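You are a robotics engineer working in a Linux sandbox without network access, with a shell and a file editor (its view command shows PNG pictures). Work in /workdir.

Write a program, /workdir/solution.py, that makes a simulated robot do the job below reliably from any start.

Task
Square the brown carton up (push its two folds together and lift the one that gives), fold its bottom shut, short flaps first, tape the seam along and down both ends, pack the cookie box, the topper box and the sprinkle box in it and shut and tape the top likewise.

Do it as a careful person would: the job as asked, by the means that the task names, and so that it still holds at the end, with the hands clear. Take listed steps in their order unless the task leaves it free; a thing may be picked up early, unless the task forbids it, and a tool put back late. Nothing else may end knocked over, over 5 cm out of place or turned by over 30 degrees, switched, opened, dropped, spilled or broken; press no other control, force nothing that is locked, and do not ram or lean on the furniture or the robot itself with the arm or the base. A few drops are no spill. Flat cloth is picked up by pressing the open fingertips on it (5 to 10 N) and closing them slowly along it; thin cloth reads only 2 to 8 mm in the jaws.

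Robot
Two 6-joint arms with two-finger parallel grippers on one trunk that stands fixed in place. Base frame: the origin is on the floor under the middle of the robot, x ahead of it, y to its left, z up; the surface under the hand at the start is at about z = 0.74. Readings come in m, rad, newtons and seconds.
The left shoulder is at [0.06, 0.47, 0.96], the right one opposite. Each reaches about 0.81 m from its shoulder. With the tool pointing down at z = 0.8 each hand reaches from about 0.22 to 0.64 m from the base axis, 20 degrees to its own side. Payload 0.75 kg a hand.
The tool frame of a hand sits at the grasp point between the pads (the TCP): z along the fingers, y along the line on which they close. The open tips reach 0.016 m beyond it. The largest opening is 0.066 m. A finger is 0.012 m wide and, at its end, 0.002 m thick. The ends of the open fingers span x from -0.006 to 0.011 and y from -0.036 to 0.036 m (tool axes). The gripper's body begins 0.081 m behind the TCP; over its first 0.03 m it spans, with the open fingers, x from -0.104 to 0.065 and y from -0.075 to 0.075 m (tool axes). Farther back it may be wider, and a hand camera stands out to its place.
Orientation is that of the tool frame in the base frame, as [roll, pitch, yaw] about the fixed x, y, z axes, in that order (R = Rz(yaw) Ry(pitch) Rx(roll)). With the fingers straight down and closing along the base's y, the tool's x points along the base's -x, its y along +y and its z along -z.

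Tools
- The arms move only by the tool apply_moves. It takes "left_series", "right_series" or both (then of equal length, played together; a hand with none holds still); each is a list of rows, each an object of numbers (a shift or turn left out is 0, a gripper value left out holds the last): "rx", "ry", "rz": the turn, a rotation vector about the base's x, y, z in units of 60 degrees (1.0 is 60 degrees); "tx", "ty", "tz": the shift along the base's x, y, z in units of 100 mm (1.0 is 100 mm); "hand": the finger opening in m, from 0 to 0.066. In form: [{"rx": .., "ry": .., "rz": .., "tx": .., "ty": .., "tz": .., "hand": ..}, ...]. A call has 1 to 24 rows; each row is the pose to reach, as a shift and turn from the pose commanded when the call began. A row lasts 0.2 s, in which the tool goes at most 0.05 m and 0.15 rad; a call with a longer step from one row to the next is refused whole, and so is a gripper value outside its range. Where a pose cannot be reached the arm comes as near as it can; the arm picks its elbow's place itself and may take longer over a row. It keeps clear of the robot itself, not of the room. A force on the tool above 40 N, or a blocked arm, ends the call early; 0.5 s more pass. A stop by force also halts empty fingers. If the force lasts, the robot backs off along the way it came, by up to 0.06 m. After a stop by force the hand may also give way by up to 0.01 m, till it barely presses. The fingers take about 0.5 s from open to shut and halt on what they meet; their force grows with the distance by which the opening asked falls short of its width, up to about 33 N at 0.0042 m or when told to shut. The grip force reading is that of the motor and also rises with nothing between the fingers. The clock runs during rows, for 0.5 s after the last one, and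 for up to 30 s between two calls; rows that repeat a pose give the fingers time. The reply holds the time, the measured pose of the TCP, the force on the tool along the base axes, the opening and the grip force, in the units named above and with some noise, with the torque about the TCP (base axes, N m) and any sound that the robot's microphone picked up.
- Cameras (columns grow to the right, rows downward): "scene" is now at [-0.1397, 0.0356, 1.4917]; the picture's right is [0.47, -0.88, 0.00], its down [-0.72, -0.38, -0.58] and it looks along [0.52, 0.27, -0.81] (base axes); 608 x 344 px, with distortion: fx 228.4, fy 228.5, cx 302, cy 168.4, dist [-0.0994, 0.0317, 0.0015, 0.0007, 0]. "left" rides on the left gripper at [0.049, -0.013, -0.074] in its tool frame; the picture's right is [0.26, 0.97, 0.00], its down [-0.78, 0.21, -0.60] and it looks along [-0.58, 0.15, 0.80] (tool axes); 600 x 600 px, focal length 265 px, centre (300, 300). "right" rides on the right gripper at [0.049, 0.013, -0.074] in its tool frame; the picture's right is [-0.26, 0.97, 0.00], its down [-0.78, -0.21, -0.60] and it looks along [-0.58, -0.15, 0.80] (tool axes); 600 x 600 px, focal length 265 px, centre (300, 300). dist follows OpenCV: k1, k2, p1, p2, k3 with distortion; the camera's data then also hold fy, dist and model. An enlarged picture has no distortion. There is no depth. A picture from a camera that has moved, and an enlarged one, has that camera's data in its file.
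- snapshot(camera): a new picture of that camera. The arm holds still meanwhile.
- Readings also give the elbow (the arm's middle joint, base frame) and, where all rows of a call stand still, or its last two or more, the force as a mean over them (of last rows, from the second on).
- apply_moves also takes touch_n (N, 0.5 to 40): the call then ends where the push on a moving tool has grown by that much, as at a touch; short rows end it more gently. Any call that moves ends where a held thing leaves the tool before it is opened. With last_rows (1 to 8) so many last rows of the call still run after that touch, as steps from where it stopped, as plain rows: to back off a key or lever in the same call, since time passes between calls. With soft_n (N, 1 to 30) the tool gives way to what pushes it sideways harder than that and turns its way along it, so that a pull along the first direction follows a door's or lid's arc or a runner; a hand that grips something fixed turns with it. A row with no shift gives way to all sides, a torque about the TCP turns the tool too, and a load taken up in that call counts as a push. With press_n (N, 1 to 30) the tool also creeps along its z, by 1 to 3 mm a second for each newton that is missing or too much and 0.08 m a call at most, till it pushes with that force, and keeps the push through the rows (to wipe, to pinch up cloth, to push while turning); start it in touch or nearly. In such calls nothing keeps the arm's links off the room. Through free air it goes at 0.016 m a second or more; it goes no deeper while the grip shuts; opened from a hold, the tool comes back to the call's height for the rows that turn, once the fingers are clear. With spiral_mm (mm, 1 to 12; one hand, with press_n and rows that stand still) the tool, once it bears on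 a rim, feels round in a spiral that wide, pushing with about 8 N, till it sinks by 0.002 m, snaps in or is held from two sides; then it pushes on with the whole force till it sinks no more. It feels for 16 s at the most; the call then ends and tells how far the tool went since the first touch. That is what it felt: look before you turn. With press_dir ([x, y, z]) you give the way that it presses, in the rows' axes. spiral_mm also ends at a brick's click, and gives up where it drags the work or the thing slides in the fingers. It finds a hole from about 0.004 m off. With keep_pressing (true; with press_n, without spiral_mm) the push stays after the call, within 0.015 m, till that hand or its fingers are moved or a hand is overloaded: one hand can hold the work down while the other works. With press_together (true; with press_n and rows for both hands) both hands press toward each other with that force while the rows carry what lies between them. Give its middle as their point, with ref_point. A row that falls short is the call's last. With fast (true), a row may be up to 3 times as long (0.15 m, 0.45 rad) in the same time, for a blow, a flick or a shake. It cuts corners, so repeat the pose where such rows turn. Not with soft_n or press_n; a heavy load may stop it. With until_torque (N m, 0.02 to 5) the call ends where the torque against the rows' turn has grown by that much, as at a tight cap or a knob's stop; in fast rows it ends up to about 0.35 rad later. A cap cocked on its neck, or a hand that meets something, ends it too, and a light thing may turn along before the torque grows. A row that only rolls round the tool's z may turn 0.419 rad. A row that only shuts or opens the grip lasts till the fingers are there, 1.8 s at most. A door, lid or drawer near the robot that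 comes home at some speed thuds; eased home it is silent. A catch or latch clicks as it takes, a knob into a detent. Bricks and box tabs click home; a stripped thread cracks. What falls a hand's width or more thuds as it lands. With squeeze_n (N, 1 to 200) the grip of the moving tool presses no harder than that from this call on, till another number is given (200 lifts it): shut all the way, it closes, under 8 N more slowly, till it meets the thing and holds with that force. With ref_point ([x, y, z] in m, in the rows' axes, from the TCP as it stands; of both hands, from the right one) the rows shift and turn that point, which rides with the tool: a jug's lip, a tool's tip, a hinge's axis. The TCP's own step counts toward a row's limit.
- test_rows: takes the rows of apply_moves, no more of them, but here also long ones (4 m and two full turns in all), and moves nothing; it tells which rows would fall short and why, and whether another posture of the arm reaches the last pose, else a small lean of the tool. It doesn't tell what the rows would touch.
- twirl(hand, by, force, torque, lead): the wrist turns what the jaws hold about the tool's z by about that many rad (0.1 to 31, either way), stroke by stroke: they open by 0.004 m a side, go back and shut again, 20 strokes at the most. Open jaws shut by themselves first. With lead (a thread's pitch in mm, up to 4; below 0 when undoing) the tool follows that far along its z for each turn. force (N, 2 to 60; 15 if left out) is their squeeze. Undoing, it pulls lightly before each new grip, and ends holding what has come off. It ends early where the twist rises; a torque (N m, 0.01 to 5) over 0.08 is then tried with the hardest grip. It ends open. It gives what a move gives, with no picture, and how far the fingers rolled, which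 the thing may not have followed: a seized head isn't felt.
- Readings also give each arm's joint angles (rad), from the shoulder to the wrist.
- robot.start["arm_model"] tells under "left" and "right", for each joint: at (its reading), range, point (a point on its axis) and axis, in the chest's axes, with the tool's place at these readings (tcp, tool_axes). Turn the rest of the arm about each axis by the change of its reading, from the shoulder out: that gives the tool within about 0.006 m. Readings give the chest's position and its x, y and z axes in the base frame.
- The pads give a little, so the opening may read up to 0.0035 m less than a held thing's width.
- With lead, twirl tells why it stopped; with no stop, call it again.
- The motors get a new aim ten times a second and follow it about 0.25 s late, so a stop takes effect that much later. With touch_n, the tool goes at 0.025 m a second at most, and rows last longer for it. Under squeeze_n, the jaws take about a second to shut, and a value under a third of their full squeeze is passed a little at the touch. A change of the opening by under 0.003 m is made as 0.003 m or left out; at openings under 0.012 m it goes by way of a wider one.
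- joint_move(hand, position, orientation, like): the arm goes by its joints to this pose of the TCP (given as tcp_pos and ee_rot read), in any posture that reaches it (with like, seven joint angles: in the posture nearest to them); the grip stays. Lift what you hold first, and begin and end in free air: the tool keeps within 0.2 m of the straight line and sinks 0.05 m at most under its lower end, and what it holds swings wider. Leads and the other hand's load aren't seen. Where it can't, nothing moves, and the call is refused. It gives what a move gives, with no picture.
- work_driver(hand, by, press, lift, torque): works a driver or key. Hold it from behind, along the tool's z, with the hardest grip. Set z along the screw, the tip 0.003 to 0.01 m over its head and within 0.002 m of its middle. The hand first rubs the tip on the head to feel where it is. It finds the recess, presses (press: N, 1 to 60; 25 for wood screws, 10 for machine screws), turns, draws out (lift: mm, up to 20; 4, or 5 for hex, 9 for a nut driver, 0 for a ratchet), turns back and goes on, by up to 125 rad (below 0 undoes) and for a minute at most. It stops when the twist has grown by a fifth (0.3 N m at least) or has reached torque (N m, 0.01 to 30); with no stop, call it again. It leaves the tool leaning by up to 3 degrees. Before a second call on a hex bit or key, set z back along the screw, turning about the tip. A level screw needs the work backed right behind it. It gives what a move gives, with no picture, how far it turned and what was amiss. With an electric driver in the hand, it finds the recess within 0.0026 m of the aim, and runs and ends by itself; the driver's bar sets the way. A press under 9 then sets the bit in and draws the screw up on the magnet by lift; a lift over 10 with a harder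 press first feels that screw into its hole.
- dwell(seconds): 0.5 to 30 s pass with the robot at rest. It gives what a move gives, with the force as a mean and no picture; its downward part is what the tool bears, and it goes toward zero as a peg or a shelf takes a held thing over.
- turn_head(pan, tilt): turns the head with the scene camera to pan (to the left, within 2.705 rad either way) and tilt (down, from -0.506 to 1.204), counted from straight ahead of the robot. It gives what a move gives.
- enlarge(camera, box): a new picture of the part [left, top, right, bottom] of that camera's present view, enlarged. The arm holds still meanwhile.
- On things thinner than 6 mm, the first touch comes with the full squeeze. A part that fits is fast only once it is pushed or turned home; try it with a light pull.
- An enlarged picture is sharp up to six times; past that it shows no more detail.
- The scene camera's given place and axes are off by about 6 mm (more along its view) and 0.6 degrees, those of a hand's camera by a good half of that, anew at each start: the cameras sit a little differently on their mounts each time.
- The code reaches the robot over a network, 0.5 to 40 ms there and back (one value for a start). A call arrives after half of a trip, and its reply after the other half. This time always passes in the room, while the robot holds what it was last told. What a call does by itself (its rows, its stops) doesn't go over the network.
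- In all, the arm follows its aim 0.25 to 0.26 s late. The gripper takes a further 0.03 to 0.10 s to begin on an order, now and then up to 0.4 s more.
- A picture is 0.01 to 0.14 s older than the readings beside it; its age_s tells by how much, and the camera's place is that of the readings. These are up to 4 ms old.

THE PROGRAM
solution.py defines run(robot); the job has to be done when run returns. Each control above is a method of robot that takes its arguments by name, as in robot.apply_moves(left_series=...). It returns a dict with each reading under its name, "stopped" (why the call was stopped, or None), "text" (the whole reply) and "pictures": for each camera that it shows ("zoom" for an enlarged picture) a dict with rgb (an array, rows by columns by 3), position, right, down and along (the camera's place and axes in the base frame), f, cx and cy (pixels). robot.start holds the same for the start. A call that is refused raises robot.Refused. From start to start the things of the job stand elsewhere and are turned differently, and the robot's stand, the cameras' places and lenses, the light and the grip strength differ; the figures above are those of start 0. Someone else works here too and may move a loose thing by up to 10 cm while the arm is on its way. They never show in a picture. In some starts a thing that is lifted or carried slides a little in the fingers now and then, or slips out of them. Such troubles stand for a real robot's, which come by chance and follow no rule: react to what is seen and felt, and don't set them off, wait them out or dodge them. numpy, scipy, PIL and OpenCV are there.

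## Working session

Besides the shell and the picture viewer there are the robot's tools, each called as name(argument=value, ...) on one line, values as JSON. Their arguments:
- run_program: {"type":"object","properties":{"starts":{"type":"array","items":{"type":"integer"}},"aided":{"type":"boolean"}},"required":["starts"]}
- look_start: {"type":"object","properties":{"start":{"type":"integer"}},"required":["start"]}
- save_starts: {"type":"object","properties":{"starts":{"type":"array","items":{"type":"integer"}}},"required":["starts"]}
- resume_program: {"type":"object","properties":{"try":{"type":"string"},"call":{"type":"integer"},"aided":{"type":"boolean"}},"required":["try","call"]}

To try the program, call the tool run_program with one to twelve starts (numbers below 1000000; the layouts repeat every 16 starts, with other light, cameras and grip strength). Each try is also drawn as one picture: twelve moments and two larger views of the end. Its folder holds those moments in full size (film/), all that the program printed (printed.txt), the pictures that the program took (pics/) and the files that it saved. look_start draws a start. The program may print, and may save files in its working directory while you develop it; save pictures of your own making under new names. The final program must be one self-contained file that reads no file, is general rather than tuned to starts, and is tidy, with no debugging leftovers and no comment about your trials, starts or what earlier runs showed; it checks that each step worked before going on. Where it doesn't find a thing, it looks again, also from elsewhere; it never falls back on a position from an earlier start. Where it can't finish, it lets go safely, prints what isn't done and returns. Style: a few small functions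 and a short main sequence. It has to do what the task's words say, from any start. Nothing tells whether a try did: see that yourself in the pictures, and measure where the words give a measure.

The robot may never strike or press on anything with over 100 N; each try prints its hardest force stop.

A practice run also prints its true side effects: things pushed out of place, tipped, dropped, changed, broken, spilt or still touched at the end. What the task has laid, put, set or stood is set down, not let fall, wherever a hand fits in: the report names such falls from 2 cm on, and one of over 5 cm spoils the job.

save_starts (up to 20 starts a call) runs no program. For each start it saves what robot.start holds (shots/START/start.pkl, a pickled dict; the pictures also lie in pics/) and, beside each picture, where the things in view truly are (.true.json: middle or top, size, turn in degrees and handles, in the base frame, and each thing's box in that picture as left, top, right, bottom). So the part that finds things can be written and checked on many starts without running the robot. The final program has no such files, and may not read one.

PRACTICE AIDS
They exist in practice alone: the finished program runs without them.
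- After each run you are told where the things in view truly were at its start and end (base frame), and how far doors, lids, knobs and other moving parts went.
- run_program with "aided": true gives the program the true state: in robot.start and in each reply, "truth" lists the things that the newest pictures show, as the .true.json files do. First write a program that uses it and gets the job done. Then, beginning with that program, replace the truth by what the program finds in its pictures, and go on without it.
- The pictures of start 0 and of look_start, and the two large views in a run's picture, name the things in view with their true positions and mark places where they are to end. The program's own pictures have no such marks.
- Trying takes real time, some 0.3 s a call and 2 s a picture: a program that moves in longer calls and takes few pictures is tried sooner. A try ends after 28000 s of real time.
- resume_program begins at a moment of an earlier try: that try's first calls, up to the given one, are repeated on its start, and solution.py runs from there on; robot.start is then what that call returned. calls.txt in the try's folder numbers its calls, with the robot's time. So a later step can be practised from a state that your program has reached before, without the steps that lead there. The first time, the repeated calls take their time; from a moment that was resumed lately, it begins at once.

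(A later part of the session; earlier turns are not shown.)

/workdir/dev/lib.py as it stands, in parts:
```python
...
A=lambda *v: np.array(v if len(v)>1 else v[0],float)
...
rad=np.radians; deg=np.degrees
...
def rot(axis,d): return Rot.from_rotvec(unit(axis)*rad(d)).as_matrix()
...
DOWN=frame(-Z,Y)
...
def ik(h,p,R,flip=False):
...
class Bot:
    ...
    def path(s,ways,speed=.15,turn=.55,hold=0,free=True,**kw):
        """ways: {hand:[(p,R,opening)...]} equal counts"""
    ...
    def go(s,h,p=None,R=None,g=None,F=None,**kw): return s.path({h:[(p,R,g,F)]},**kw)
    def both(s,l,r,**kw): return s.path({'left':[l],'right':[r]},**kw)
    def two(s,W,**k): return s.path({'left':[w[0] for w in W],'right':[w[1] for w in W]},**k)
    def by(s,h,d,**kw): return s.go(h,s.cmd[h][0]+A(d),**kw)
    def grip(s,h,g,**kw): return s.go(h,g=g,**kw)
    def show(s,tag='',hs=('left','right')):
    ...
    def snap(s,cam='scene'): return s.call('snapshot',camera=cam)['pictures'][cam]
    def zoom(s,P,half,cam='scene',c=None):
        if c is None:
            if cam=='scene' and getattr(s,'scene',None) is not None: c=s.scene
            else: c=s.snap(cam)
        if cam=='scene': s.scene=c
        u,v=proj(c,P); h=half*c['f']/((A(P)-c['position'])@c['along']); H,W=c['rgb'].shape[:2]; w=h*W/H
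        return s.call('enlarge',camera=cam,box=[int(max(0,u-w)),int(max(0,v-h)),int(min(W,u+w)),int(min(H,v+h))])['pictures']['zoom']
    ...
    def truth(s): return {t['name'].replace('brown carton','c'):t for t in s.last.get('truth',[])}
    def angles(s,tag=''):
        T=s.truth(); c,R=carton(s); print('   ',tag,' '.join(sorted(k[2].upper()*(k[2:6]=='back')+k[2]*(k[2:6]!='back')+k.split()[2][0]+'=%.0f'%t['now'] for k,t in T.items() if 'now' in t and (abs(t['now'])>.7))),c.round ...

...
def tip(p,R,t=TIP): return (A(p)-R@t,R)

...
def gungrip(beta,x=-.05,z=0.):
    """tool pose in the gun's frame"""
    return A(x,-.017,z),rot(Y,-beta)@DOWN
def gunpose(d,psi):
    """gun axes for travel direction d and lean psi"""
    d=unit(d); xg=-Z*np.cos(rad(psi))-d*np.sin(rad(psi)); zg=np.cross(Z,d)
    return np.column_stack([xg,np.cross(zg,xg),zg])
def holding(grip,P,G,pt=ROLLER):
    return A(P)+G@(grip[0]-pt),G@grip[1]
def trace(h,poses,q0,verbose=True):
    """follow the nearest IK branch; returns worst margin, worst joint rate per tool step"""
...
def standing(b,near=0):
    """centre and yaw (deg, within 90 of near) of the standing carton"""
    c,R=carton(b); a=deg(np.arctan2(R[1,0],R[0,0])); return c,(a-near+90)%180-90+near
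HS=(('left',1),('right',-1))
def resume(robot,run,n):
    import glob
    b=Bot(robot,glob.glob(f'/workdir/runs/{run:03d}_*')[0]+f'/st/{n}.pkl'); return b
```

resume_program(try="023_start11", call=60, aided=true)

```text
start 11: the program ran to its end; ended at 140 s after 15 calls; force stops 0; side effects: none; picture: runs/027_start11/film.png
truly, at the start (base frame, m): cookie box middle [0.619, 0.215, 0.759], turned -132.0 degrees; brown carton inside top [0.381, 0.14, 0.818], turned -90.0 degrees; topper box middle [0.625, 0.426, 0.757], turned 88.0 degrees; sprinkle box middle [0.505, -0.179, 0.758], turned 169.0 degrees; brown carton back bottom flap middle [0.337, -0.01, 0.751], turned to 0.0 degrees (shut 90.0, open 0.0); brown carton back wall middle [0.423, -0.01, 0.751], turned to 178.0 degrees (shut 90.0, open 0.0); brown carton front bottom flap middle [0.337, 0.14, 0.742], turned to 0.0 degrees (shut 90.0, open 0.0); brown carton left bottom flap middle [0.341, 0.175, 0.748], turned to 0.0 degrees (shut 90.0, open 0.0); brown carton back top flap middle [0.509, -0.01, 0.751], turned to 0.0 degrees (shut 90.0, open 0.0); brown carton left wall middle [0.423, 0.175, 0.748], turned to 2.0 degrees (shut 90.0, open 0.0); brown carton front top flap middle [0.509, 0.14, 0.742], turned to 0.0 degrees (shut 90.0, open 0.0); brown carton left top flap middle [0.505, 0.175, 0.748], turned to 0.0 degrees (shut 90.0, open 0.0); red tape gun middle [0.452, -0.321, 0.769], turned 10.0 degrees
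truly, at the end (base frame, m): brown carton middle [0.275, -0.007, 0.864], turned -87.0 degrees; cookie box middle [0.619, 0.215, 0.759], turned -132.0 degrees; brown carton inside top [0.352, -0.003, 0.906], turned -87.0 degrees; topper box middle [0.625, 0.426, 0.757], turned 88.0 degrees; sprinkle box middle [0.505, -0.179, 0.758], turned 169.0 degrees; brown carton right bottom flap middle [0.356, -0.08, 0.914], turned to 80.9 degrees (shut 90.0, open 0.0); brown carton left bottom flap middle [0.347, 0.068, 0.915], turned to 79.6 degrees (shut 90.0, open 0.0); brown carton right wall middle [0.357, -0.118, 0.864], turned to 87.5 degrees (shut 90.0, open 0.0); brown carton front bottom flap middle [0.274, -0.007, 0.95], turned to -1.3 degrees (shut 90.0, open 0.0); brown carton left wall middle [0.347, 0.105, 0.864], turned to 87.5 degrees (shut 90.0, open 0.0); brown carton back bottom flap middle [0.429, -0.006, 0.95], turned to -1.3 degrees (shut 90.0, open 0.0); brown carton back wall middle [0.429, -0.006, 0.864], turned to 92.5 degrees (shut 90.0, open 0.0); brown carton right top flap middle [0.356, -0.118, 0.782], turned to 0.0 degrees (shut 90.0, open 0.0); brown carton left top flap middle [0.347, 0.105, 0.782], turned to 0.0 degrees (shut 90.0, open 0.0); brown carton back top flap middle [0.428, -0.006, 0.778], turned to 0.3 degrees (shut 90.0, open 0.0); brown carton front top flap middle [0.275, -0.007, 0.778], turned to 0.7 degrees (shut 90.0, open 0.0)
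truly, parts that move: brown carton back bottom flap turns from 90 (shut) to 0 (open) degrees: 0 at the start, -1.5 to 0 on the way, -1.3 at the end; brown carton back wall turns from 90 (shut) to 0 (open) degrees: 178 at the start, 92.5 to 178 on the way, 92.5 at the end; brown carton front bottom flap turns from 90 (shut) to 0 (open) degrees: 0 at the start, -1.5 to 0 on the way, -1.3 at the end; brown carton left bottom flap turns from 90 (shut) to 0 (open) degrees: 0 at the start, 0 to 131.8 on the way, 79.6 at the end; brown carton back top flap turns from 90 (shut) to 0 (open) degrees: 0 at the start, -0.2 to 0.3 on the way, 0.3 at the end; brown carton left wall turns from 90 (shut) to 0 (open) degrees: 2 at the start, 2 to 87.5 on the way, 87.5 at the end; brown carton front top flap turns from 90 (shut) to 0 (open) degrees: 0 at the start, 0 to 1.3 on the way, 0.7 at the end; brown carton left top flap turns from 90 (shut) to 0 (open) degrees: 0 at the start, 0 to 0 on the way, 0 at the end
quick [125.4, 128.8] [68.0, 68.9]
quick [126.0, 129.5] [69.3, 70.7]
quick [126.9, 128.1] [70.7, 71.9]
10 [128.9, 132.5] [77.4, 79.7]
[69 t=74 rt=44]  | l p=[0.347 0.063 0.958] e=[ 1 -2  4] r=[ 0 -1  0] F=[ 0 -1 -3] w=0.0 | r p=[ 0.351 -0.072  0.956] e=[0 3 1] r=[ 0 -1  0] F=[ 0  1 -2] w=0.0
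30 [131.8, 133.7] [79.6, 80.9]
[72 t=107 rt=99]  | l p=[0.348 0.063 0.956] e=[ 3 -3  2] r=[0 0 0] F=[ 0  0 -3] w=0.0 | r p=[ 0.352 -0.073  0.957] e=[2 2 2] r=[ 0 -1  0] F=[ 1  2 -2] w=0.0
30 [131.8, 132.8] [79.6, 80.9]
[75 t=140 rt=134]  | l p=[0.348 0.063 0.958] e=[ 2 -2  3] r=[ 0 -1  0] F=[ 0 -1 -3] w=0.0 | r p=[ 0.351 -0.073  0.956] e=[0 1 1] r=[ 0 -1  0] F=[ 0  0 -2] w=0.0
```

```bash
cd /workdir
cat >> dev/lib.py <<'E'
def yaw_to(b,e,a1):
    c,a0=standing(b,-90)
    def pin(c,a,up=0,g=None):
        Q=rot(Z,a); return (c+Q@A(0,-.0765,.106+up),Q@DOWN,g)
    b.both((b.cmd['left'][0]+A(0,0,.06),),(b.cmd['right'][0]+A(0,0,.06),))
    b.go('left',A(.33,.28,1.05),DOWN)
    b.path({'right':[pin(c,a0,.06,.04),pin(c,a0)]})
    b.path({'right':[pin(c,a0,g=0)]},free=False,hold=1)
    b.path({'right':[pin(c+(e-c)*k,a0+(a1-a0)*k,.001) for k in np.linspace(0,1,5)[1:]]},free=False)
    b.path({'right':[pin(e,a1,0,.04)]},free=False,hold=1); b.by('right',(0,0,.05))
E
cat > solution.py <<'E'
import sys; sys.path.insert(0,'/workdir/dev')
from lib import *
def run(robot):
    b=resume(robot,27,75); two=b.two
    C=A(.40,.0,.9)
    def look(tag): b.show(tag); b.zoom(C,.19); b.angles()
    yaw_to(b,A(.415,0,.864),-12); b.show('yawed')
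    c,a=standing(b); Q=rot(Z,a)
    def arc(a,rho=.042,off=.004,up=0,g=None):
        s_,c_=np.sin(rad(a)),np.cos(rad(a))
        return [tip(c+Q@A(0,s*(.0765-rho*s_+off*c_),.048+rho*c_+off*s_+up),Q@rot(X,-s*35)@DOWN)+(g,) for h,s in HS]
    two([arc(0,.11,.025,g=0),arc(0,.06,off=.02)])
    two([arc(a,.06) for a in(0,15,30)],free=False,speed=.05); look('30')
    two([arc(45,.055)],free=False,speed=.05); look('45')
    if b.truth()['c front bottom flap']['now']<20: return
    two([arc(60,.05),arc(75,.045),arc(90)],free=False,speed=.05); look('90')
    two([arc(105,.04),arc(120,.035)],free=False,speed=.05); look('120')
    two([arc(90,up=.01),arc(50,up=.06)],free=False); look('free')
E
```

```text
(no output)
```

resume_program(try="027_start11", call=75, aided=true)

```text
start 11: the program ran to its end; ended at 159 s after 13 calls; force stops 0; side effects: order carton back bottom is still touched; order carton front bottom is still touched; picture: runs/028_start11/film.png
truly, at the start (base frame, m): cookie box middle [0.619, 0.215, 0.759], turned -132.0 degrees; brown carton inside top [0.381, 0.14, 0.818], turned -90.0 degrees; topper box middle [0.625, 0.426, 0.757], turned 88.0 degrees; sprinkle box middle [0.505, -0.179, 0.758], turned 169.0 degrees; brown carton back bottom flap middle [0.337, -0.01, 0.751], turned to 0.0 degrees (shut 90.0, open 0.0); brown carton back wall middle [0.423, -0.01, 0.751], turned to 178.0 degrees (shut 90.0, open 0.0); brown carton front bottom flap middle [0.337, 0.14, 0.742], turned to 0.0 degrees (shut 90.0, open 0.0); brown carton left bottom flap middle [0.341, 0.175, 0.748], turned to 0.0 degrees (shut 90.0, open 0.0); brown carton back top flap middle [0.509, -0.01, 0.751], turned to 0.0 degrees (shut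 90.0, open 0.0); brown carton left wall middle [0.423, 0.175, 0.748], turned to 2.0 degrees (shut 90.0, open 0.0); brown carton front top flap middle [0.509, 0.14, 0.742], turned to 0.0 degrees (shut 90.0, open 0.0); brown carton left top flap middle [0.505, 0.175, 0.748], turned to 0.0 degrees (shut 90.0, open 0.0); red tape gun middle [0.452, -0.321, 0.769], turned 10.0 degrees
truly, at the end (base frame, m): brown carton middle [0.395, -0.069, 0.864], turned -15.0 degrees; cookie box middle [0.619, 0.215, 0.759], turned -132.0 degrees; brown carton inside top [0.415, 0.005, 0.906], turned -15.0 degrees; topper box middle [0.625, 0.426, 0.757], turned 88.0 degrees; sprinkle box middle [0.505, -0.179, 0.758], turned 169.0 degrees; brown carton back bottom flap middle [0.432, 0.068, 0.948], turned to 17.9 degrees (shut 90.0, open 0.0); brown carton front bottom flap middle [0.398, -0.058, 0.948], turned to 18.1 degrees (shut 90.0, open 0.0); brown carton back wall middle [0.435, 0.079, 0.864], turned to 90.1 degrees (shut 90.0, open 0.0); brown carton right bottom flap middle [0.487, -0.015, 0.914], turned to 80.8 degrees (shut 90.0, open 0.0); brown carton left bottom flap middle [0.344, 0.025, 0.914], turned to 80.5 degrees (shut 90.0, open 0.0); brown carton right wall middle [0.523, -0.024, 0.864], turned to 89.9 degrees (shut 90.0, open 0.0); brown carton left wall middle [0.307, 0.034, 0.864], turned to 89.9 degrees (shut 90.0, open 0.0); brown carton back top flap middle [0.434, 0.075, 0.778], turned to 5.8 degrees (shut 90.0, open 0.0); brown carton front top flap middle [0.394, -0.072, 0.778], turned to -4.2 degrees (shut 90.0, open 0.0); brown carton right top flap middle [0.523, -0.025, 0.781], turned to 0.0 degrees (shut 90.0, open 0.0); brown carton left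 top flap middle [0.307, 0.034, 0.781], turned to 0.0 degrees (shut 90.0, open 0.0)
truly, parts that move: brown carton back bottom flap turns from 90 (shut) to 0 (open) degrees: 0 at the start, -1.5 to 17.9 on the way, 17.9 at the end; brown carton back wall turns from 90 (shut) to 0 (open) degrees: 178 at the start, 90 to 178 on the way, 90.1 at the end; brown carton front bottom flap turns from 90 (shut) to 0 (open) degrees: 0 at the start, -1.5 to 18.1 on the way, 18.1 at the end; brown carton left bottom flap turns from 90 (shut) to 0 (open) degrees: 0 at the start, 0 to 131.8 on the way, 80.5 at the end; brown carton back top flap turns from 90 (shut) to 0 (open) degrees: 0 at the start, -0.2 to 5.8 on the way, 5.8 at the end; brown carton left wall turns from 90 (shut) to 0 (open) degrees: 2 at the start, 2 to 90 on the way, 89.9 at the end; brown carton front top flap turns from 90 (shut) to 0 (open) degrees: 0 at the start, -4.2 to 1.3 on the way, -4.2 at the end; brown carton left top flap turns from 90 (shut) to 0 (open) degrees: 0 at the start, 0 to 0 on the way, 0 at the end
[82 t=154 rt=22] yawed | l p=[0.328 0.282 1.047] e=[-2  2 -3] r=[0 1 0] F=[ 2 -2  0] w=0.0 | r p=[ 0.399 -0.075  1.019] e=[ 0  0 -1] r=[0 0 0] F=[-7 -6 -2] w=40.3
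[84 t=158 rt=28] 30 | l p=[0.437 0.069 0.982] e=[17 15  3] r=[ 0 -1  2] F=[-4 11  2] w=0.0 | r p=[ 0.401 -0.067  0.985] e=[ 9 -6  6] r=[ 0 -1 -1] F=[ -7 -12   3] w=0.0
     Bb=16 Bt=2 Bw=90 fb=17 lb=80 lw=90 rb=81 rw=90 [ 0.413 -0.     0.864] yaw 165 w [-0. -0. -1.]
[87 t=159 rt=32] 45 | l p=[0.448 0.072 0.974] e=[30 28  7] r=[ 1 -1  4] F=[-1 18  8] w=0.0 | r p=[ 0.406 -0.064  0.978] e=[ 12 -12  11] r=[ 0 -1 -1] F=[ -8 -19   9] w=0.0
     Bb=18 Bt=6 Bw=90 fb=18 ft=-4 lb=80 lw=90 rb=81 rw=90 [0.415 0.005 0.864] yaw 165 w [-0.  0. -1.]
```

```bash
cd /workdir; N=5 dev/m 3 0.7 zoom
```

```text
(no output)
```

View /workdir/v/a.png

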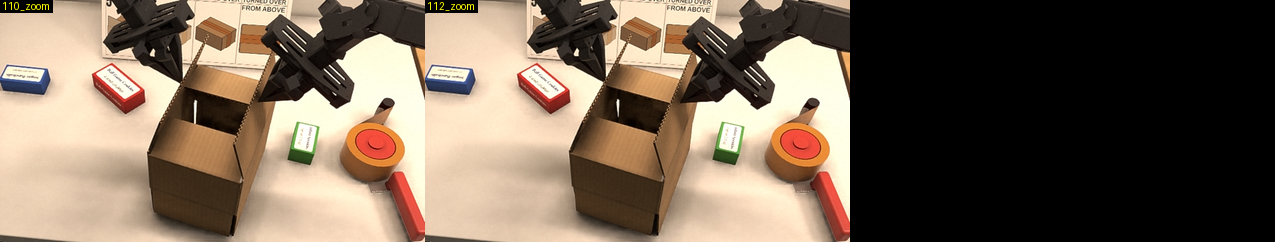

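```bash
cd /workdir
sed -i 's/resume(robot,27,75); two/resume(robot,26,70); b.n=71; two/' solution.py
python - <<'E'
s=open('solution.py').read()
s=s.replace("free=False,speed=.05); look('30')","free=False,speed=.05)").replace("; look('45')","; b.angles()")
s+='''    b.go('right',A(.36,-.28,1.02),DOWN,.066)
    c,a=standing(b); Q=rot(Z,a)
    hold=lambda up,F=0: tip(c+Q@A(-.075,0,.0515+up),Q@rot(Y,-20)@DOWN)+(.06,-Z*F)
    b.path({'left':[hold(.09),hold(.05)]}); look('above')
    b.path({'left':[hold(0),hold(0,4)]},free=False,speed=.05,hold=2); look('held')
'''
open('solution.py','w').write(s)
E
```

```text
(no output)
```

resume_program(try="026_start11", call=71, aided=true)

```text
start 11: the program ran to its end; ended at 104 s after 22 calls; force stops 0; side effects: order carton back bottom is still touched; order carton front bottom is still touched; picture: runs/029_start11/film.png
truly, at the start (base frame, m): cookie box middle [0.619, 0.215, 0.759], turned -132.0 degrees; brown carton inside top [0.381, 0.14, 0.818], turned -90.0 degrees; topper box middle [0.625, 0.426, 0.757], turned 88.0 degrees; sprinkle box middle [0.505, -0.179, 0.758], turned 169.0 degrees; brown carton back bottom flap middle [0.337, -0.01, 0.751], turned to 0.0 degrees (shut 90.0, open 0.0); brown carton back wall middle [0.423, -0.01, 0.751], turned to 178.0 degrees (shut 90.0, open 0.0); brown carton front bottom flap middle [0.337, 0.14, 0.742], turned to 0.0 degrees (shut 90.0, open 0.0); brown carton left bottom flap middle [0.341, 0.175, 0.748], turned to 0.0 degrees (shut 90.0, open 0.0); brown carton back top flap middle [0.509, -0.01, 0.751], turned to 0.0 degrees (shut 90.0, open 0.0); brown carton left wall middle [0.423, 0.175, 0.748], turned to 2.0 degrees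 (shut 90.0, open 0.0); brown carton front top flap middle [0.509, 0.14, 0.742], turned to 0.0 degrees (shut 90.0, open 0.0); brown carton left top flap middle [0.505, 0.175, 0.748], turned to 0.0 degrees (shut 90.0, open 0.0); red tape gun middle [0.452, -0.321, 0.769], turned 10.0 degrees
truly, at the end (base frame, m): brown carton middle [0.39, -0.079, 0.864], turned -13.0 degrees; cookie box middle [0.619, 0.215, 0.759], turned -132.0 degrees; brown carton inside top [0.408, -0.005, 0.906], turned -13.0 degrees; topper box middle [0.625, 0.426, 0.757], turned 88.0 degrees; sprinkle box middle [0.505, -0.179, 0.758], turned 169.0 degrees; brown carton left bottom flap middle [0.336, 0.012, 0.909], turned to 89.2 degrees (shut 90.0, open 0.0); brown carton left wall middle [0.299, 0.021, 0.864], turned to 89.8 degrees (shut 90.0, open 0.0); brown carton front bottom flap middle [0.399, -0.043, 0.917], turned to 82.5 degrees (shut 90.0, open 0.0); brown carton back bottom flap middle [0.417, 0.033, 0.917], turned to 82.6 degrees (shut 90.0, open 0.0); brown carton back wall middle [0.426, 0.07, 0.864], turned to 90.1 degrees (shut 90.0, open 0.0); brown carton right bottom flap middle [0.48, -0.022, 0.909], turned to 89.2 degrees (shut 90.0, open 0.0); brown carton left top flap middle [0.299, 0.021, 0.781], turned to 0.0 degrees (shut 90.0, open 0.0); brown carton front top flap middle [0.39, -0.079, 0.778], turned to 1.0 degrees (shut 90.0, open 0.0); brown carton back top flap middle [0.426, 0.07, 0.778], turned to 0.7 degrees (shut 90.0, open 0.0); brown carton right wall middle [0.517, -0.031, 0.864], turned to 89.8 degrees (shut 90.0, open 0.0); brown carton right top flap middle [0.517, -0.031, 0.782], turned to 0.0 degrees (shut 90.0, open 0.0)
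truly, parts that move: brown carton back bottom flap turns from 90 (shut) to 0 (open) degrees: 0 at the start, -1.5 to 90.3 on the way, 82.6 at the end; brown carton back wall turns from 90 (shut) to 0 (open) degrees: 178 at the start, 88 to 178 on the way, 90.1 at the end; brown carton front bottom flap turns from 90 (shut) to 0 (open) degrees: 0 at the start, -1.4 to 90.3 on the way, 82.5 at the end; brown carton left bottom flap turns from 90 (shut) to 0 (open) degrees: 0 at the start, 0 to 151.5 on the way, 89.2 at the end; brown carton back top flap turns from 90 (shut) to 0 (open) degrees: 0 at the start, -3.4 to 0.9 on the way, 0.7 at the end; brown carton left wall turns from 90 (shut) to 0 (open) degrees: 2 at the start, 2 to 92 on the way, 89.8 at the end; brown carton front top flap turns from 90 (shut) to 0 (open) degrees: 0 at the start, 0 to 6.8 on the way, 1 at the end; brown carton left top flap turns from 90 (shut) to 0 (open) degrees: 0 at the start, 0 to 0 on the way, 0 at the end
[78 t=88 rt=14] yawed | l p=[0.327 0.281 1.046] e=[-3  1 -4] r=[0 0 0] F=[ 2 -2 -1] w=0.0 | r p=[ 0.398 -0.076  1.018] e=[-2 -1 -2] r=[0 0 0] F=[-6 -7 -3] w=40.3
     Bb=23 Bw=90 fb=33 ft=1 lb=86 lw=90 rb=84 rw=90 [ 0.413 -0.003  0.864] yaw 165 w [ 0.  0. -1.]
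[82 t=95 rt=21] 90 | l p=[0.427 0.037 0.944] e=[10 -1 15] r=[-2 -1  2] F=[ 5 -2 10] w=0.0 | r p=[ 0.406 -0.046  0.942] e=[10  1 13] r=[ 1 -1 -1] F=[5 2 8] w=0.0
     Bb=67 Bt=-3 Bw=89 fb=77 ft=7 lb=89 lw=91 rb=89 rw=91 [ 0.409 -0.01   0.864] yaw 165 w [ 0.  0. -1.]
[85 t=96 rt=24] 120 | l p=[0.423 0.038 0.929] e=[ 4 -9 18] r=[-2 -1  0] F=[ 6 -8 12] w=0.0 | r p=[ 0.401 -0.05   0.93 ] e=[ 7  6 19] r=[ 2 -2 -1] F=[7 7 6] w=0.0
     Bb=90 Bt=-2 Bw=88 fb=90 ft=6 lb=90 lw=92 rb=90 rw=92 [ 0.408 -0.009  0.864] yaw 166 w [ 0.  0. -1.]
[87 t=98 rt=26] free | l p=[0.421 0.049 1.018] e=[1 0 3] r=[0 0 0] F=[ 1  0 -2] w=0.0 | r p=[ 0.392 -0.057  1.021] e=[-1  2  6] r=[0 0 0] F=[ 0  1 -3] w=0.0
     Bb=45 Bw=90 fb=45 ft=1 lb=86 lw=90 rb=86 rw=90 [ 0.408 -0.005  0.864] yaw 166 w [-0.  0. -1.]
[90 t=102 rt=30] above | l p=[0.327 0.013 0.981] e=[-2  0  0] r=[0 0 0] F=[ 0 -1  2] w=60.0 | r p=[ 0.36  -0.279  1.017] e=[ 0  1 -3] r=[0 0 0] F=[3 2 0] w=66.0
     Bb=45 Bw=90 fb=45 ft=1 lb=86 lw=90 rb=86 rw=90 [ 0.408 -0.005  0.864] yaw 166 w [-0.  0. -1.]
[92 t=104 rt=34] held | l p=[0.33  0.01  0.939] e=[ 0 -4  8] r=[-1 -1  0] F=[ 0  0 11] w=59.3 | r p=[ 0.359 -0.279  1.017] e=[-1  1 -3] r=[0 0 0] F=[3 3 1] w=66.0
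     Bb=83 Bw=90 fb=82 ft=1 lb=89 lw=90 rb=89 rw=90 [ 0.408 -0.005  0.864] yaw 167 w [ 0.  0. -1.]
```

```bash
cd /workdir; N=5 dev/m 3 0.7 zoom
```

```text
(no output)
```

View /workdir/v/a.png

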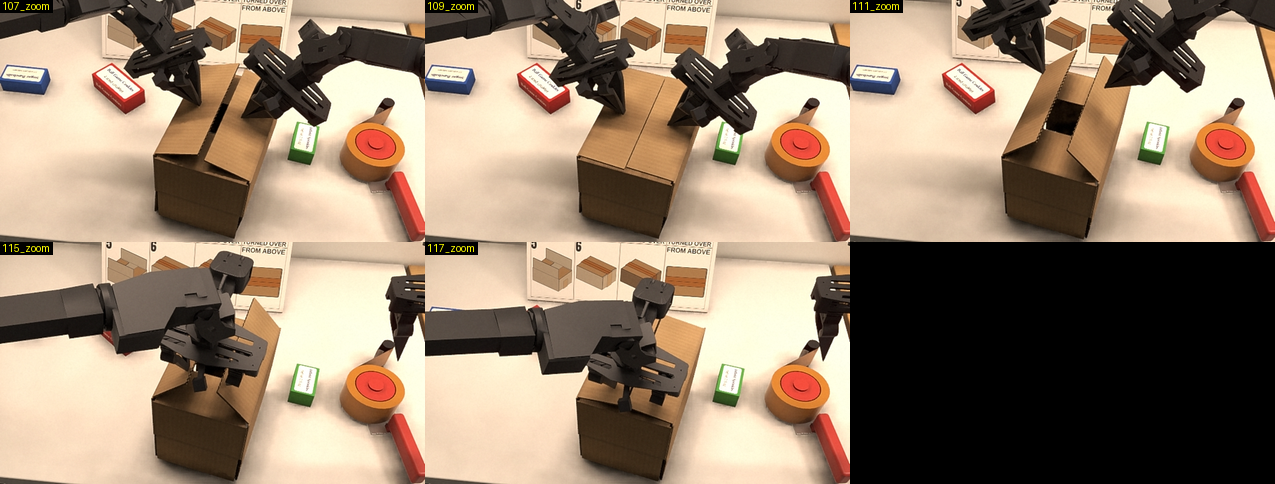

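```bash
cd /workdir
cat runs/016_start8/solution.py; cat runs/016_start8/printed.txt | cut -c1-200 | head -20; grep -n "gun" shots/8/pics/000_scene.true.json | head -c 300; python - <<'E'
import sys; sys.path.insert(0,'dev')
from lib import *
c=A(.408,-.005,.864); d=rot(Z,-13)@-X
for beta in (0,):
  g=gungrip(beta,-.04,-.009)
  P=lambda s,z,psi: holding(g,c+d*s+Z*z,gunpose(d,psi))
  for flip in (0,1):
    ps=[P(-.14,.0,-25),P(-.125,.0,-25),P(-.125,.05,-15),P(-.1,.064,0),P(.0,.064,10),P(.11,.064,35),P(.126,.05,55),P(.126,0,60)]
    q0=ik('right',*ps[0],flip); print(flip,q0)
    if q0 is not None: trace('right',ps,q0)
E
```

```text
import sys; sys.path.insert(0,'/workdir/dev')
from lib import *
def run(robot):
    b=Bot(robot); h='right'
    b.head(0.,.95)
    def look(tag,P,half=.15):
        b.show(tag,('right',)); b.zoom(P,half); T=b.truth(); t=T.get('red tape gun')
        if t: print('    gun',t['centre'],t['yaw'],t['tilt'],b.r['right_wrist_torque'],T['c inside']['top'],[k for k in T if 'tape' in k])
    g=gungrip(0,-.04,-.009); G0=rot(Z,10); P0=A(.452,-.321,.769)
    p,R=holding(g,P0,G0,0*X)
    b.go(h,p+.08*Z,R,.04); b.go(h); b.go(h,p); b.go(h)
    b.grip(h,0,hold=2)
    b.by(h,(0,0,.03),F=(0,0,2.5),speed=.05)
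    b.by(h,(0,0,.15))
    d=-X; C=A(.5,-.05,.753+.012); G=gunpose(d,10)
    b.go(h,*holding(g,C+A(0,0,.1),G)); b.go(h,*holding(g,C+A(0,0,.02),G)); b.go(h); look('stood',C+.08*Z)
    b.save('gun1')
    b.go(h,*holding(g,C+A(0,0,.0),G),speed=.03,F=(0,0,-3),free=False); look('down',C+.08*Z)
    for x in (.03,.07,.12):
        b.go(h,*holding(g,C+A(-x,0,.0),G),speed=.05,free=False); look('roll',C+.08*Z)
    b.go(h,*holding(g,C+A(-.13,0,.02),G),F=(0,0,2.5),speed=.05,free=False); look('lift',C+.08*Z)
    b.go(h,*holding(g,C+A(-.13,0,.02),gunpose(d,-40)),free=False); look('tilt',C+.08*Z)
    b.go(h,*holding(g,C+A(-.17,0,.03),gunpose(d,-40)),speed=.05,free=False); look('pull',C+.08*Z)
    b.go(h,*holding(g,C+A(-.17,0,.1),gunpose(d,-10)),speed=.05,free=False); look('up',C+.08*Z)
[11 t=17 rt=37] stood | r p=[ 0.5   -0.038  0.97 ] e=[-2  3  0] r=[0 0 0] F=[ 1  1 -2] w=22.0
    gun [0.513, -0.041, 0.925] -10.0 88 [-0.12, 0.15, 0.0] [0.381, 0.14, 0.818] ['red tape gun']
SAVED gun1 call 13
[14 t=18 rt=43] down | r p=[ 0.501 -0.042  0.955] e=[ 0 -1  5] r=[0 0 0] F=[-3 -2  7] w=22.0
    gun [0.514, -0.044, 0.91] -8.0 88 [-0.16, 0.22, 0.01] [0.381, 0.137, 0.822] ['red tape gun']
[16 t=19 rt=48] roll | r p=[ 0.476 -0.046  0.955] e=[ 5 -5  5] r=[ 0 -1 -1] F=[6 3 0] w=22.0
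    gun [0.489, -0.049, 0.911] -11.0 88 [0.01, 0.01, 0.09] [0.381, 0.137, 0.822] ['red tape gun']
[18 t=21 rt=53] roll | r p=[ 0.437 -0.046  0.954] e=[ 6 -5  5] r=[ 0 -1 -1] F=[5 2 0] w=22.0
    gun [0.45, -0.05, 0.911] -10.0 88 [-0.06, 0.06, -0.04] [0.381, 0.137, 0.822] ['red tape gun']
[20 t=22 rt=58] roll | r p=[ 0.387 -0.046  0.954] e=[ 6 -5  4] r=[ 0 -1 -1] F=[4 2 0] w=22.0
    gun [0.399, -0.051, 0.911] -9.0 88 [-0.05, 0.05, -0.04] [0.381, 0.137, 0.822] ['red tape gun']
[22 t=23 rt=63] lift | r p=[ 0.375 -0.044  0.969] e=[ 4 -3 -1] r=[ 0  1 -1] F=[ 4  2 -8] w=22.0
    gun [0.386, -0.049, 0.925] -11.0 88 [0.08, 0.07, 0.08] [0.381, 0.14, 0.818] ['red tape gun']
[24 t=26 rt=70] tilt | r p=[ 0.517 -0.044  0.907] e=[ 4 -3  4] r=[-1  0  0] F=[-7 -3 -1] w=21.6
    gun [0.493, -0.045, 0.854] 179.0 91 [0.1, -0.11, -0.01] [0.381, 0.14, 0.818] ['red tape gun']
[26 t=27 rt=74] pull | r p=[ 0.474 -0.044  0.912] e=[ 2 -3 -1] r=[-1  0  0] F=[ 7  4 -8] w=21.6
    gun [0.45, -0.046, 0.859] 180.0 91 [-0.05, -0.1, 0.08] [0.381, 0.14, 0.818] ['red tape gun']
[28 t=30 rt=83] up | r p=[ 0.398 -0.044  1.036] e=[ 3 -3 -2] r=[ 0  0 -1] F=[ 6  3 -5] w=21.6
    gun [0.398, -0.046, 0.983] 172.0 91 [0.06, 0.07, 0.12] [0.381, 0.14, 0.818] ['red tape gun']
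1:{"time_s": 0.0, "things": [{"name": "brown carton", "centre": [0.423, 0.14, 0.742], "size": [0.22, 0.096, 0.004], "yaw": -90.0, "tilt": 0, "foot_top_z": [0.74, 0.743]}, {"name": "cookie box", "centre": [0.437, 0.342, 0.759], "size": [0.115, 0.056, 0.038], "yaw": 0.0, "tilt": 0, "foot_top_z": [0.740 [0.3888 1.0718 0.621  1.6567 0.9603 1.858 ]
   [ 0.651 -0.052  1.014] [0.39 1.07 0.62 1.66 0.96 1.86] wrist [ 0.61 -0.25  1.01] 0.15 0.00
   [ 0.636 -0.048  1.014] [0.4  0.99 0.78 1.72 0.95 1.76] wrist [ 0.59 -0.24  1.01] 0.15 0.16
   [ 0.609 -0.042  1.081] [0.43 0.81 0.9  1.68 0.92 1.65] wrist [ 0.56 -0.24  1.08] 0.15 0.16
   [ 0.54  -0.026  1.11 ] [0.52 0.56 1.25 1.79 0.85 1.24] wrist [ 0.5  -0.22  1.11] 0.15 0.16
   [0.411 0.003 1.113] [0.74 0.28 1.71 2.09 0.72 0.74] wrist [ 0.37 -0.19  1.11] 0.15 0.16
   [0.228 0.046 1.096] [ 1.2   0.1   2.03  2.88  0.57 -0.39] wrist [ 0.18 -0.15  1.1 ] 0.15 0.16
   [0.161 0.061 1.046] [ 1.41  0.19  2.1   3.23  0.72 -1.03] wrist [ 0.12 -0.13  1.05] -0.18 0.16
   [0.15  0.064 0.984] [ 1.44  0.35  2.14  3.26  0.92 -1.12] wrist [ 0.11 -0.13  0.98] -0.21 0.16
1 [ 0.3888  1.0718  0.621  -1.4849 -0.9603 -1.2836]
   [ 0.651 -0.052  1.014] [ 0.39  1.07  0.62 -1.48 -0.96 -1.28] wrist [ 0.61 -0.25  1.01] 0.15 0.00
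   [ 0.636 -0.048  1.014] [ 0.4   0.99  0.78 -1.43 -0.95 -1.38] wrist [ 0.59 -0.24  1.01] 0.15 0.16
   [ 0.609 -0.042  1.081] [ 0.43  0.81  0.9  -1.46 -0.92 -1.49] wrist [ 0.56 -0.24  1.08] 0.15 0.16
   [ 0.54  -0.026  1.11 ] [ 0.52  0.56  1.25 -1.35 -0.85 -1.9 ] wrist [ 0.5  -0.22  1.11] 0.15 0.16
   [0.411 0.003 1.113] [ 0.74  0.28  1.71 -1.05 -0.72 -2.4 ] wrist [ 0.37 -0.19  1.11] 0.15 0.16
   [0.228 0.046 1.096] [ 1.2   0.1   2.03 -0.26 -0.57 -3.53] wrist [ 0.18 -0.15  1.1 ] -0.48 0.16
   [0.161 0.061 1.046] [ 1.41  0.19  2.1   0.09 -0.72 -4.17] wrist [ 0.12 -0.13  1.05] -1.12 0.16
   [0.15  0.064 0.984] [ 1.44  0.35  2.14  0.12 -0.92 -4.26] wrist [ 0.11 -0.13  0.98] -1.21 0.16
```

```bash
cd /workdir; cat > solution.py <<'E'
import sys; sys.path.insert(0,'/workdir/dev')
from lib import *
def run(robot):
    b=resume(robot,29,92); b.n=93; h='right'
    c,a=standing(b); Q=rot(Z,a); d=-Q@X
    def look(tag,cam=False):
        b.show(tag); b.zoom(c+.06*Z,.17); b.angles(); T=b.truth(); t=T.get('red tape gun')
        if t: print('    gun',t['centre'],t['yaw'],t['tilt'],b.r['right_wrist_torque'],[k for k in T if 'tape' in k])
        if cam: b.snap('right')
    b.go('left',F=-Z*13,free=False)
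    g=gungrip(0,-.04,-.009); G0=rot(Z,10); P0=A(.452,-.321,.769)
    p,R=holding(g,P0,G0,0*X)
    b.go(h,p+.08*Z,R,.04); b.go(h); b.go(h,p); b.go(h)
    b.grip(h,0,hold=2)
    b.by(h,(0,0,.03),F=(0,0,2.5),speed=.05)
    b.by(h,(0,0,.25))
    P=lambda s,z,psi,F=(0,0,0): holding(g,c+d*s+Z*z,gunpose(d,psi))+(None,A(F)+2.5*Z)
    p,R,_,F=P(-.15,.03,-10)
    b.path({h:[(p-Q@Y*.12,R,None,F),P(-.15,0,-15)]}); b.go(h); look('before',1)
    b.path({h:[P(-.1255,0,-15),P(-.1255,0,-15,d*3)]},speed=.03,free=False); look('on wall',1)
    b.path({h:[P(-.1255,.045,-15,d*3)]},speed=.04,free=False); look('up',1)
    b.path({h:[P(-.1133-.012*np.cos(rad(k)),.05+.012*np.sin(rad(k)),-15+k/9,d*3*np.cos(rad(k))-Z*6*np.sin(rad(k))) for k in(0,30,60,90)]+[P(-.09,.062,-5,-Z*6)]},speed=.03,free=False); look('corner',1)
    b.path({h:[P(-.04,.062,-5,-Z*6)]},speed=.04,free=False); look('top',1)
E
```

```text
(no output)
```

resume_program(try="029_start11", call=93, aided=true)

```text
start 11: the program ran to its end; ended at 131 s after 26 calls; force stops 0; side effects: order carton back bottom is still touched; order carton front bottom is still touched; tape gun is still touched; picture: runs/030_start11/film.png
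truly, at the start (base frame, m): cookie box middle [0.619, 0.215, 0.759], turned -132.0 degrees; brown carton inside top [0.381, 0.14, 0.818], turned -90.0 degrees; topper box middle [0.625, 0.426, 0.757], turned 88.0 degrees; sprinkle box middle [0.505, -0.179, 0.758], turned 169.0 degrees; brown carton back bottom flap middle [0.337, -0.01, 0.751], turned to 0.0 degrees (shut 90.0, open 0.0); brown carton back wall middle [0.423, -0.01, 0.751], turned to 178.0 degrees (shut 90.0, open 0.0); brown carton front bottom flap middle [0.337, 0.14, 0.742], turned to 0.0 degrees (shut 90.0, open 0.0); brown carton left bottom flap middle [0.341, 0.175, 0.748], turned to 0.0 degrees (shut 90.0, open 0.0); brown carton back top flap middle [0.509, -0.01, 0.751], turned to 0.0 degrees (shut 90.0, open 0.0); brown carton left wall middle [0.423, 0.175, 0.748], turned to 2.0 degrees (shut 90.0, open 0.0); brown carton front top flap middle [0.509, 0.14, 0.742], turned to 0.0 degrees (shut 90.0, open 0.0); brown carton left top flap middle [0.505, 0.175, 0.748], turned to 0.0 degrees (shut 90.0, open 0.0); red tape gun middle [0.452, -0.321, 0.769], turned 10.0 degrees
truly, at the end (base frame, m): brown carton middle [0.389, -0.079, 0.865], turned -13.0 degrees; cookie box middle [0.619, 0.215, 0.759], turned -132.0 degrees; brown carton inside top [0.406, -0.004, 0.907], turned -13.0 degrees; topper box middle [0.625, 0.426, 0.757], turned 88.0 degrees; sprinkle box middle [0.505, -0.179, 0.758], turned 169.0 degrees; brown carton left bottom flap middle [0.334, 0.013, 0.908], turned to 90.0 degrees (shut 90.0, open 0.0); red tape gun middle [0.552, -0.052, 1.046], turned 36.0 degrees; brown carton left wall middle [0.298, 0.022, 0.864], turned to 89.8 degrees (shut 90.0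, open 0.0); brown carton front bottom flap middle [0.397, -0.042, 0.913], turned to 90.3 degrees (shut 90.0, open 0.0); brown carton back bottom flap middle [0.415, 0.034, 0.914], turned to 88.8 degrees (shut 90.0, open 0.0); brown carton back wall middle [0.424, 0.071, 0.865], turned to 90.2 degrees (shut 90.0, open 0.0); brown carton left top flap middle [0.299, 0.022, 0.781], turned to 0.0 degrees (shut 90.0, open 0.0); brown carton right bottom flap middle [0.478, -0.021, 0.91], turned to 90.0 degrees (shut 90.0, open 0.0); brown carton front top flap middle [0.39, -0.078, 0.779], turned to 0.9 degrees (shut 90.0, open 0.0); brown carton back top flap middle [0.425, 0.07, 0.779], turned to 0.7 degrees (shut 90.0, open 0.0); brown carton right wall middle [0.515, -0.03, 0.866], turned to 89.8 degrees (shut 90.0, open 0.0)
truly, parts that move: brown carton back bottom flap turns from 90 (shut) to 0 (open) degrees: 0 at the start, -1.4 to 90.3 on the way, 88.8 at the end; brown carton back wall turns from 90 (shut) to 0 (open) degrees: 178 at the start, 88 to 178 on the way, 90.2 at the end; brown carton front bottom flap turns from 90 (shut) to 0 (open) degrees: 0 at the start, -1.4 to 90.3 on the way, 90.3 at the end; brown carton left bottom flap turns from 90 (shut) to 0 (open) degrees: 0 at the start, 0 to 92.1 on the way, 90 at the end; brown carton back top flap turns from 90 (shut) to 0 (open) degrees: 0 at the start, -3.4 to 1.1 on the way, 0.7 at the end; brown carton left wall turns from 90 (shut) to 0 (open) degrees: 2 at the start, 2 to 92 on the way, 89.8 at the end; brown carton front top flap turns from 90 (shut) to 0 (open) degrees: 0 at the start, 0 to 6.8 on the way, 0.9 at the end; brown carton left top flap turns from 90 (shut) to 0 (open) degrees: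 0 at the start, 0 to 0 on the way, 0 at the end
[104 t=122 rt=36] before | l p=[0.33  0.011 0.933] e=[ 0 -3  3] r=[-1  0  0] F=[ 0  1 15] w=59.6 | r p=[ 0.635 -0.046  1.028] e=[ 2  4 -3] r=[-1  1  0] F=[ 7  3 -4] w=21.6
     Bb=89 Bt=1 Bw=90 fb=90 lb=90 lw=90 rb=90 rw=90 [ 0.408 -0.004  0.864] yaw 167 w [-0.  0. -1.]
    gun [0.641, -0.046, 0.979] 135.0 100 [-0.07, 0.03, -0.06] ['red tape gun']
[108 t=124 rt=42] on wall | l p=[0.33  0.011 0.933] e=[ 0 -3  3] r=[-1  0  0] F=[-1  0 16] w=59.6 | r p=[ 0.61  -0.046  1.026] e=[ 0 -3 -5] r=[-1  0  0] F=[10  2 -7] w=21.6
     Bb=89 Bt=1 Bw=90 fb=90 lb=90 lw=90 rb=90 rw=90 [ 0.408 -0.004  0.864] yaw 167 w [-0.  0. -1.]
    gun [0.616, -0.047, 0.979] 134.0 100 [-0.12, -0.3, -0.05] ['red tape gun']
[111 t=126 rt=47] up | l p=[0.33  0.011 0.933] e=[ 0 -3  3] r=[-1  0  0] F=[ 0  1 17] w=59.6 | r p=[ 0.609 -0.043  1.078] e=[0 1 2] r=[-1 -1  0] F=[ 3  0 -7] w=21.6
     Bb=89 Bt=1 Bw=90 fb=90 lb=90 lw=90 rb=90 rw=90 [ 0.408 -0.004  0.864] yaw 167 w [-0.  0. -1.]
    gun [0.616, -0.044, 1.03] 133.0 101 [-0.02, -0.3, 0.0] ['red tape gun']
   !! 114 {'heard': 'rip'}
[114 t=129 rt=54] corner | l p=[0.33  0.011 0.933] e=[ 0 -3  3] r=[-1  0  0] F=[-2  2 18] w=59.6 | r p=[ 0.565 -0.05   1.086] e=[ 20 -22 -18] r=[-3  0 -2] F=[14  3 -4] w=22.1 heard=rip
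     Bb=89 Bt=1 Bw=90 fb=90 lb=90 lw=90 rb=90 rw=90 [ 0.408 -0.004  0.864] yaw 167 w [ 0. -0. -1.]
    gun [0.582, -0.055, 1.041] 90.0 99 [-0.15, -0.76, 0.04] ['red tape gun']
[117 t=131 rt=59] top | l p=[0.328 0.011 0.933] e=[-2 -3  3] r=[-1  0  0] F=[-3  3 19] w=59.6 | r p=[ 0.526 -0.045  1.089] e=[ 29 -29 -15] r=[-3 -1 -4] F=[14  1 -4] w=24.2
     Bb=89 Bt=1 Bw=90 fb=90 ft=1 lb=90 lw=90 rb=90 rw=90 [ 0.406 -0.004  0.865] yaw 167 w [ 0.01 -0.   -1.  ]
    gun [0.552, -0.052, 1.046] 36.0 101 [-0.28, -1.16, -0.14] ['red tape gun']
```

```bash
cd /workdir; N=10 dev/m 4 0.62 'zoom|right'
```

```text
(no output)
```

View /workdir/v/a.png

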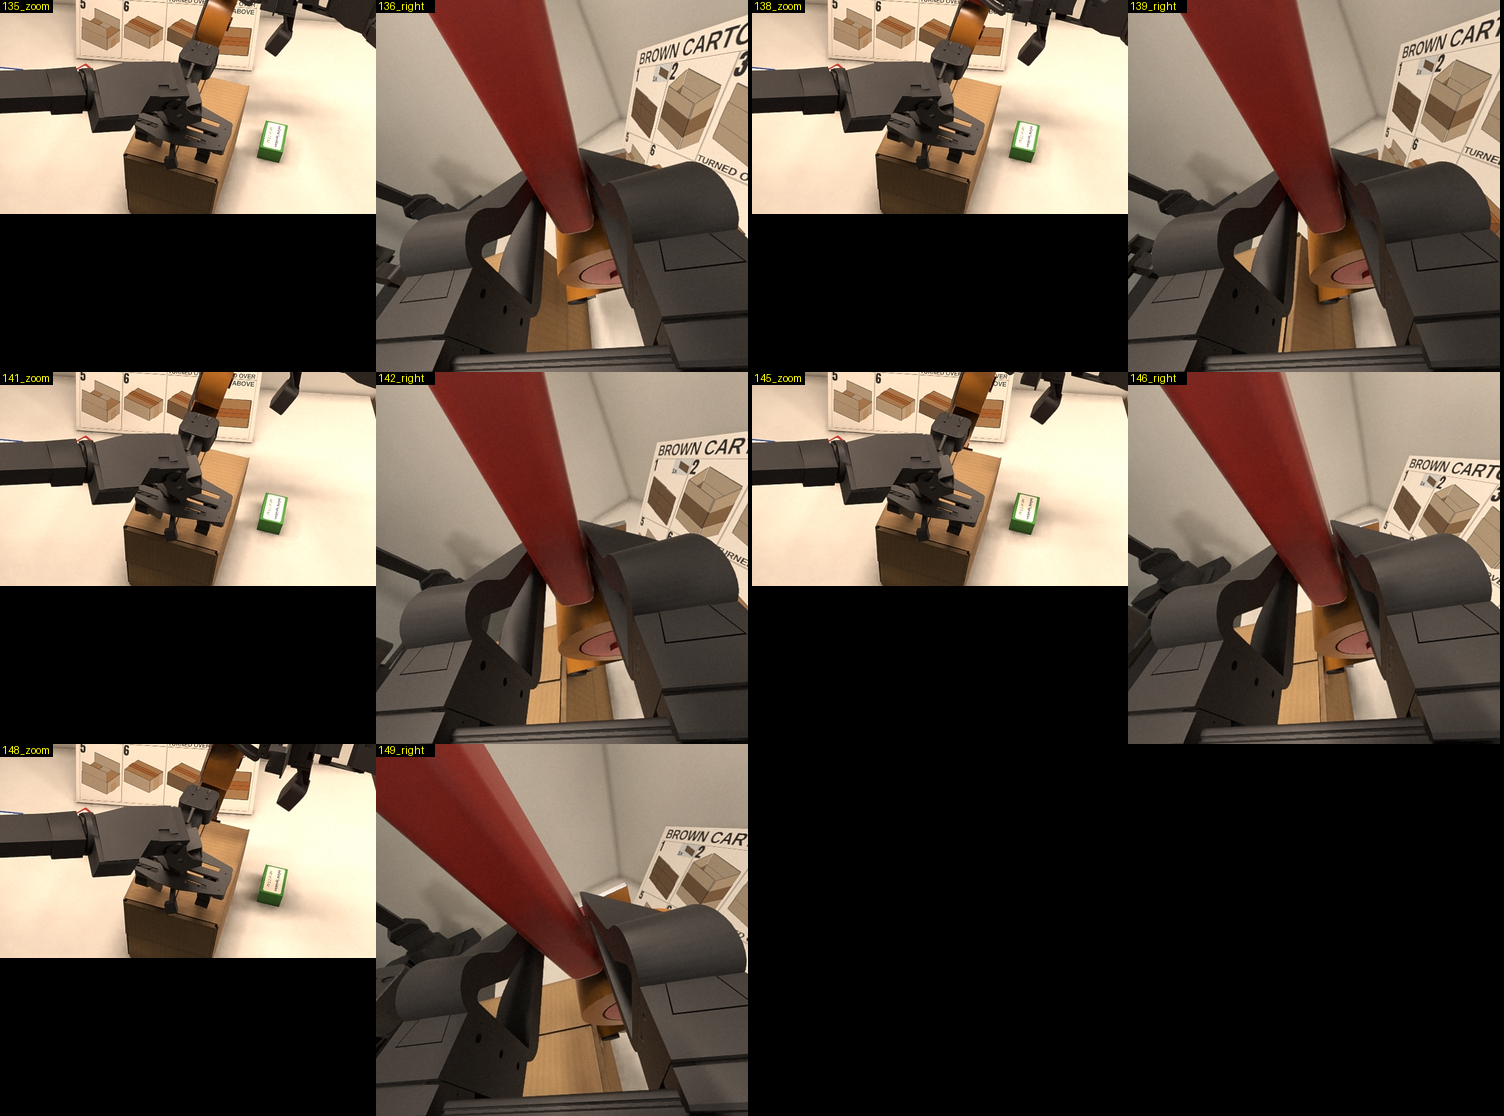

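```bash
cd /workdir; ls runs/030_start11/film; python - <<'E'
import pickle,cv2,glob
L=pickle.load(open('runs/030_start11/log.pkl','rb'))
for t,_,_,r in L: print(t,r['right_finger_force'],r['right_grip_width'])
for f in sorted(glob.glob('runs/030_start11/film/*'))[-3:]: print(f,cv2.imread(f).shape)
E
```

```text
00_74s.png
01_81s.png
02_87s.png
03_92s.png
04_98s.png
05_104s.png
06_104s.png
07_110s.png
08_120s.png
09_122s.png
10_129s.png
11_131s.png
before 32.7 0.0216
on wall 33.4 0.0216
up 32.8 0.0216
corner 33.0 0.0221
top 33.1 0.0242
runs/030_start11/film/09_122s.png (400, 640, 3)
runs/030_start11/film/10_129s.png (400, 640, 3)
runs/030_start11/film/11_131s.png (400, 640, 3)
```

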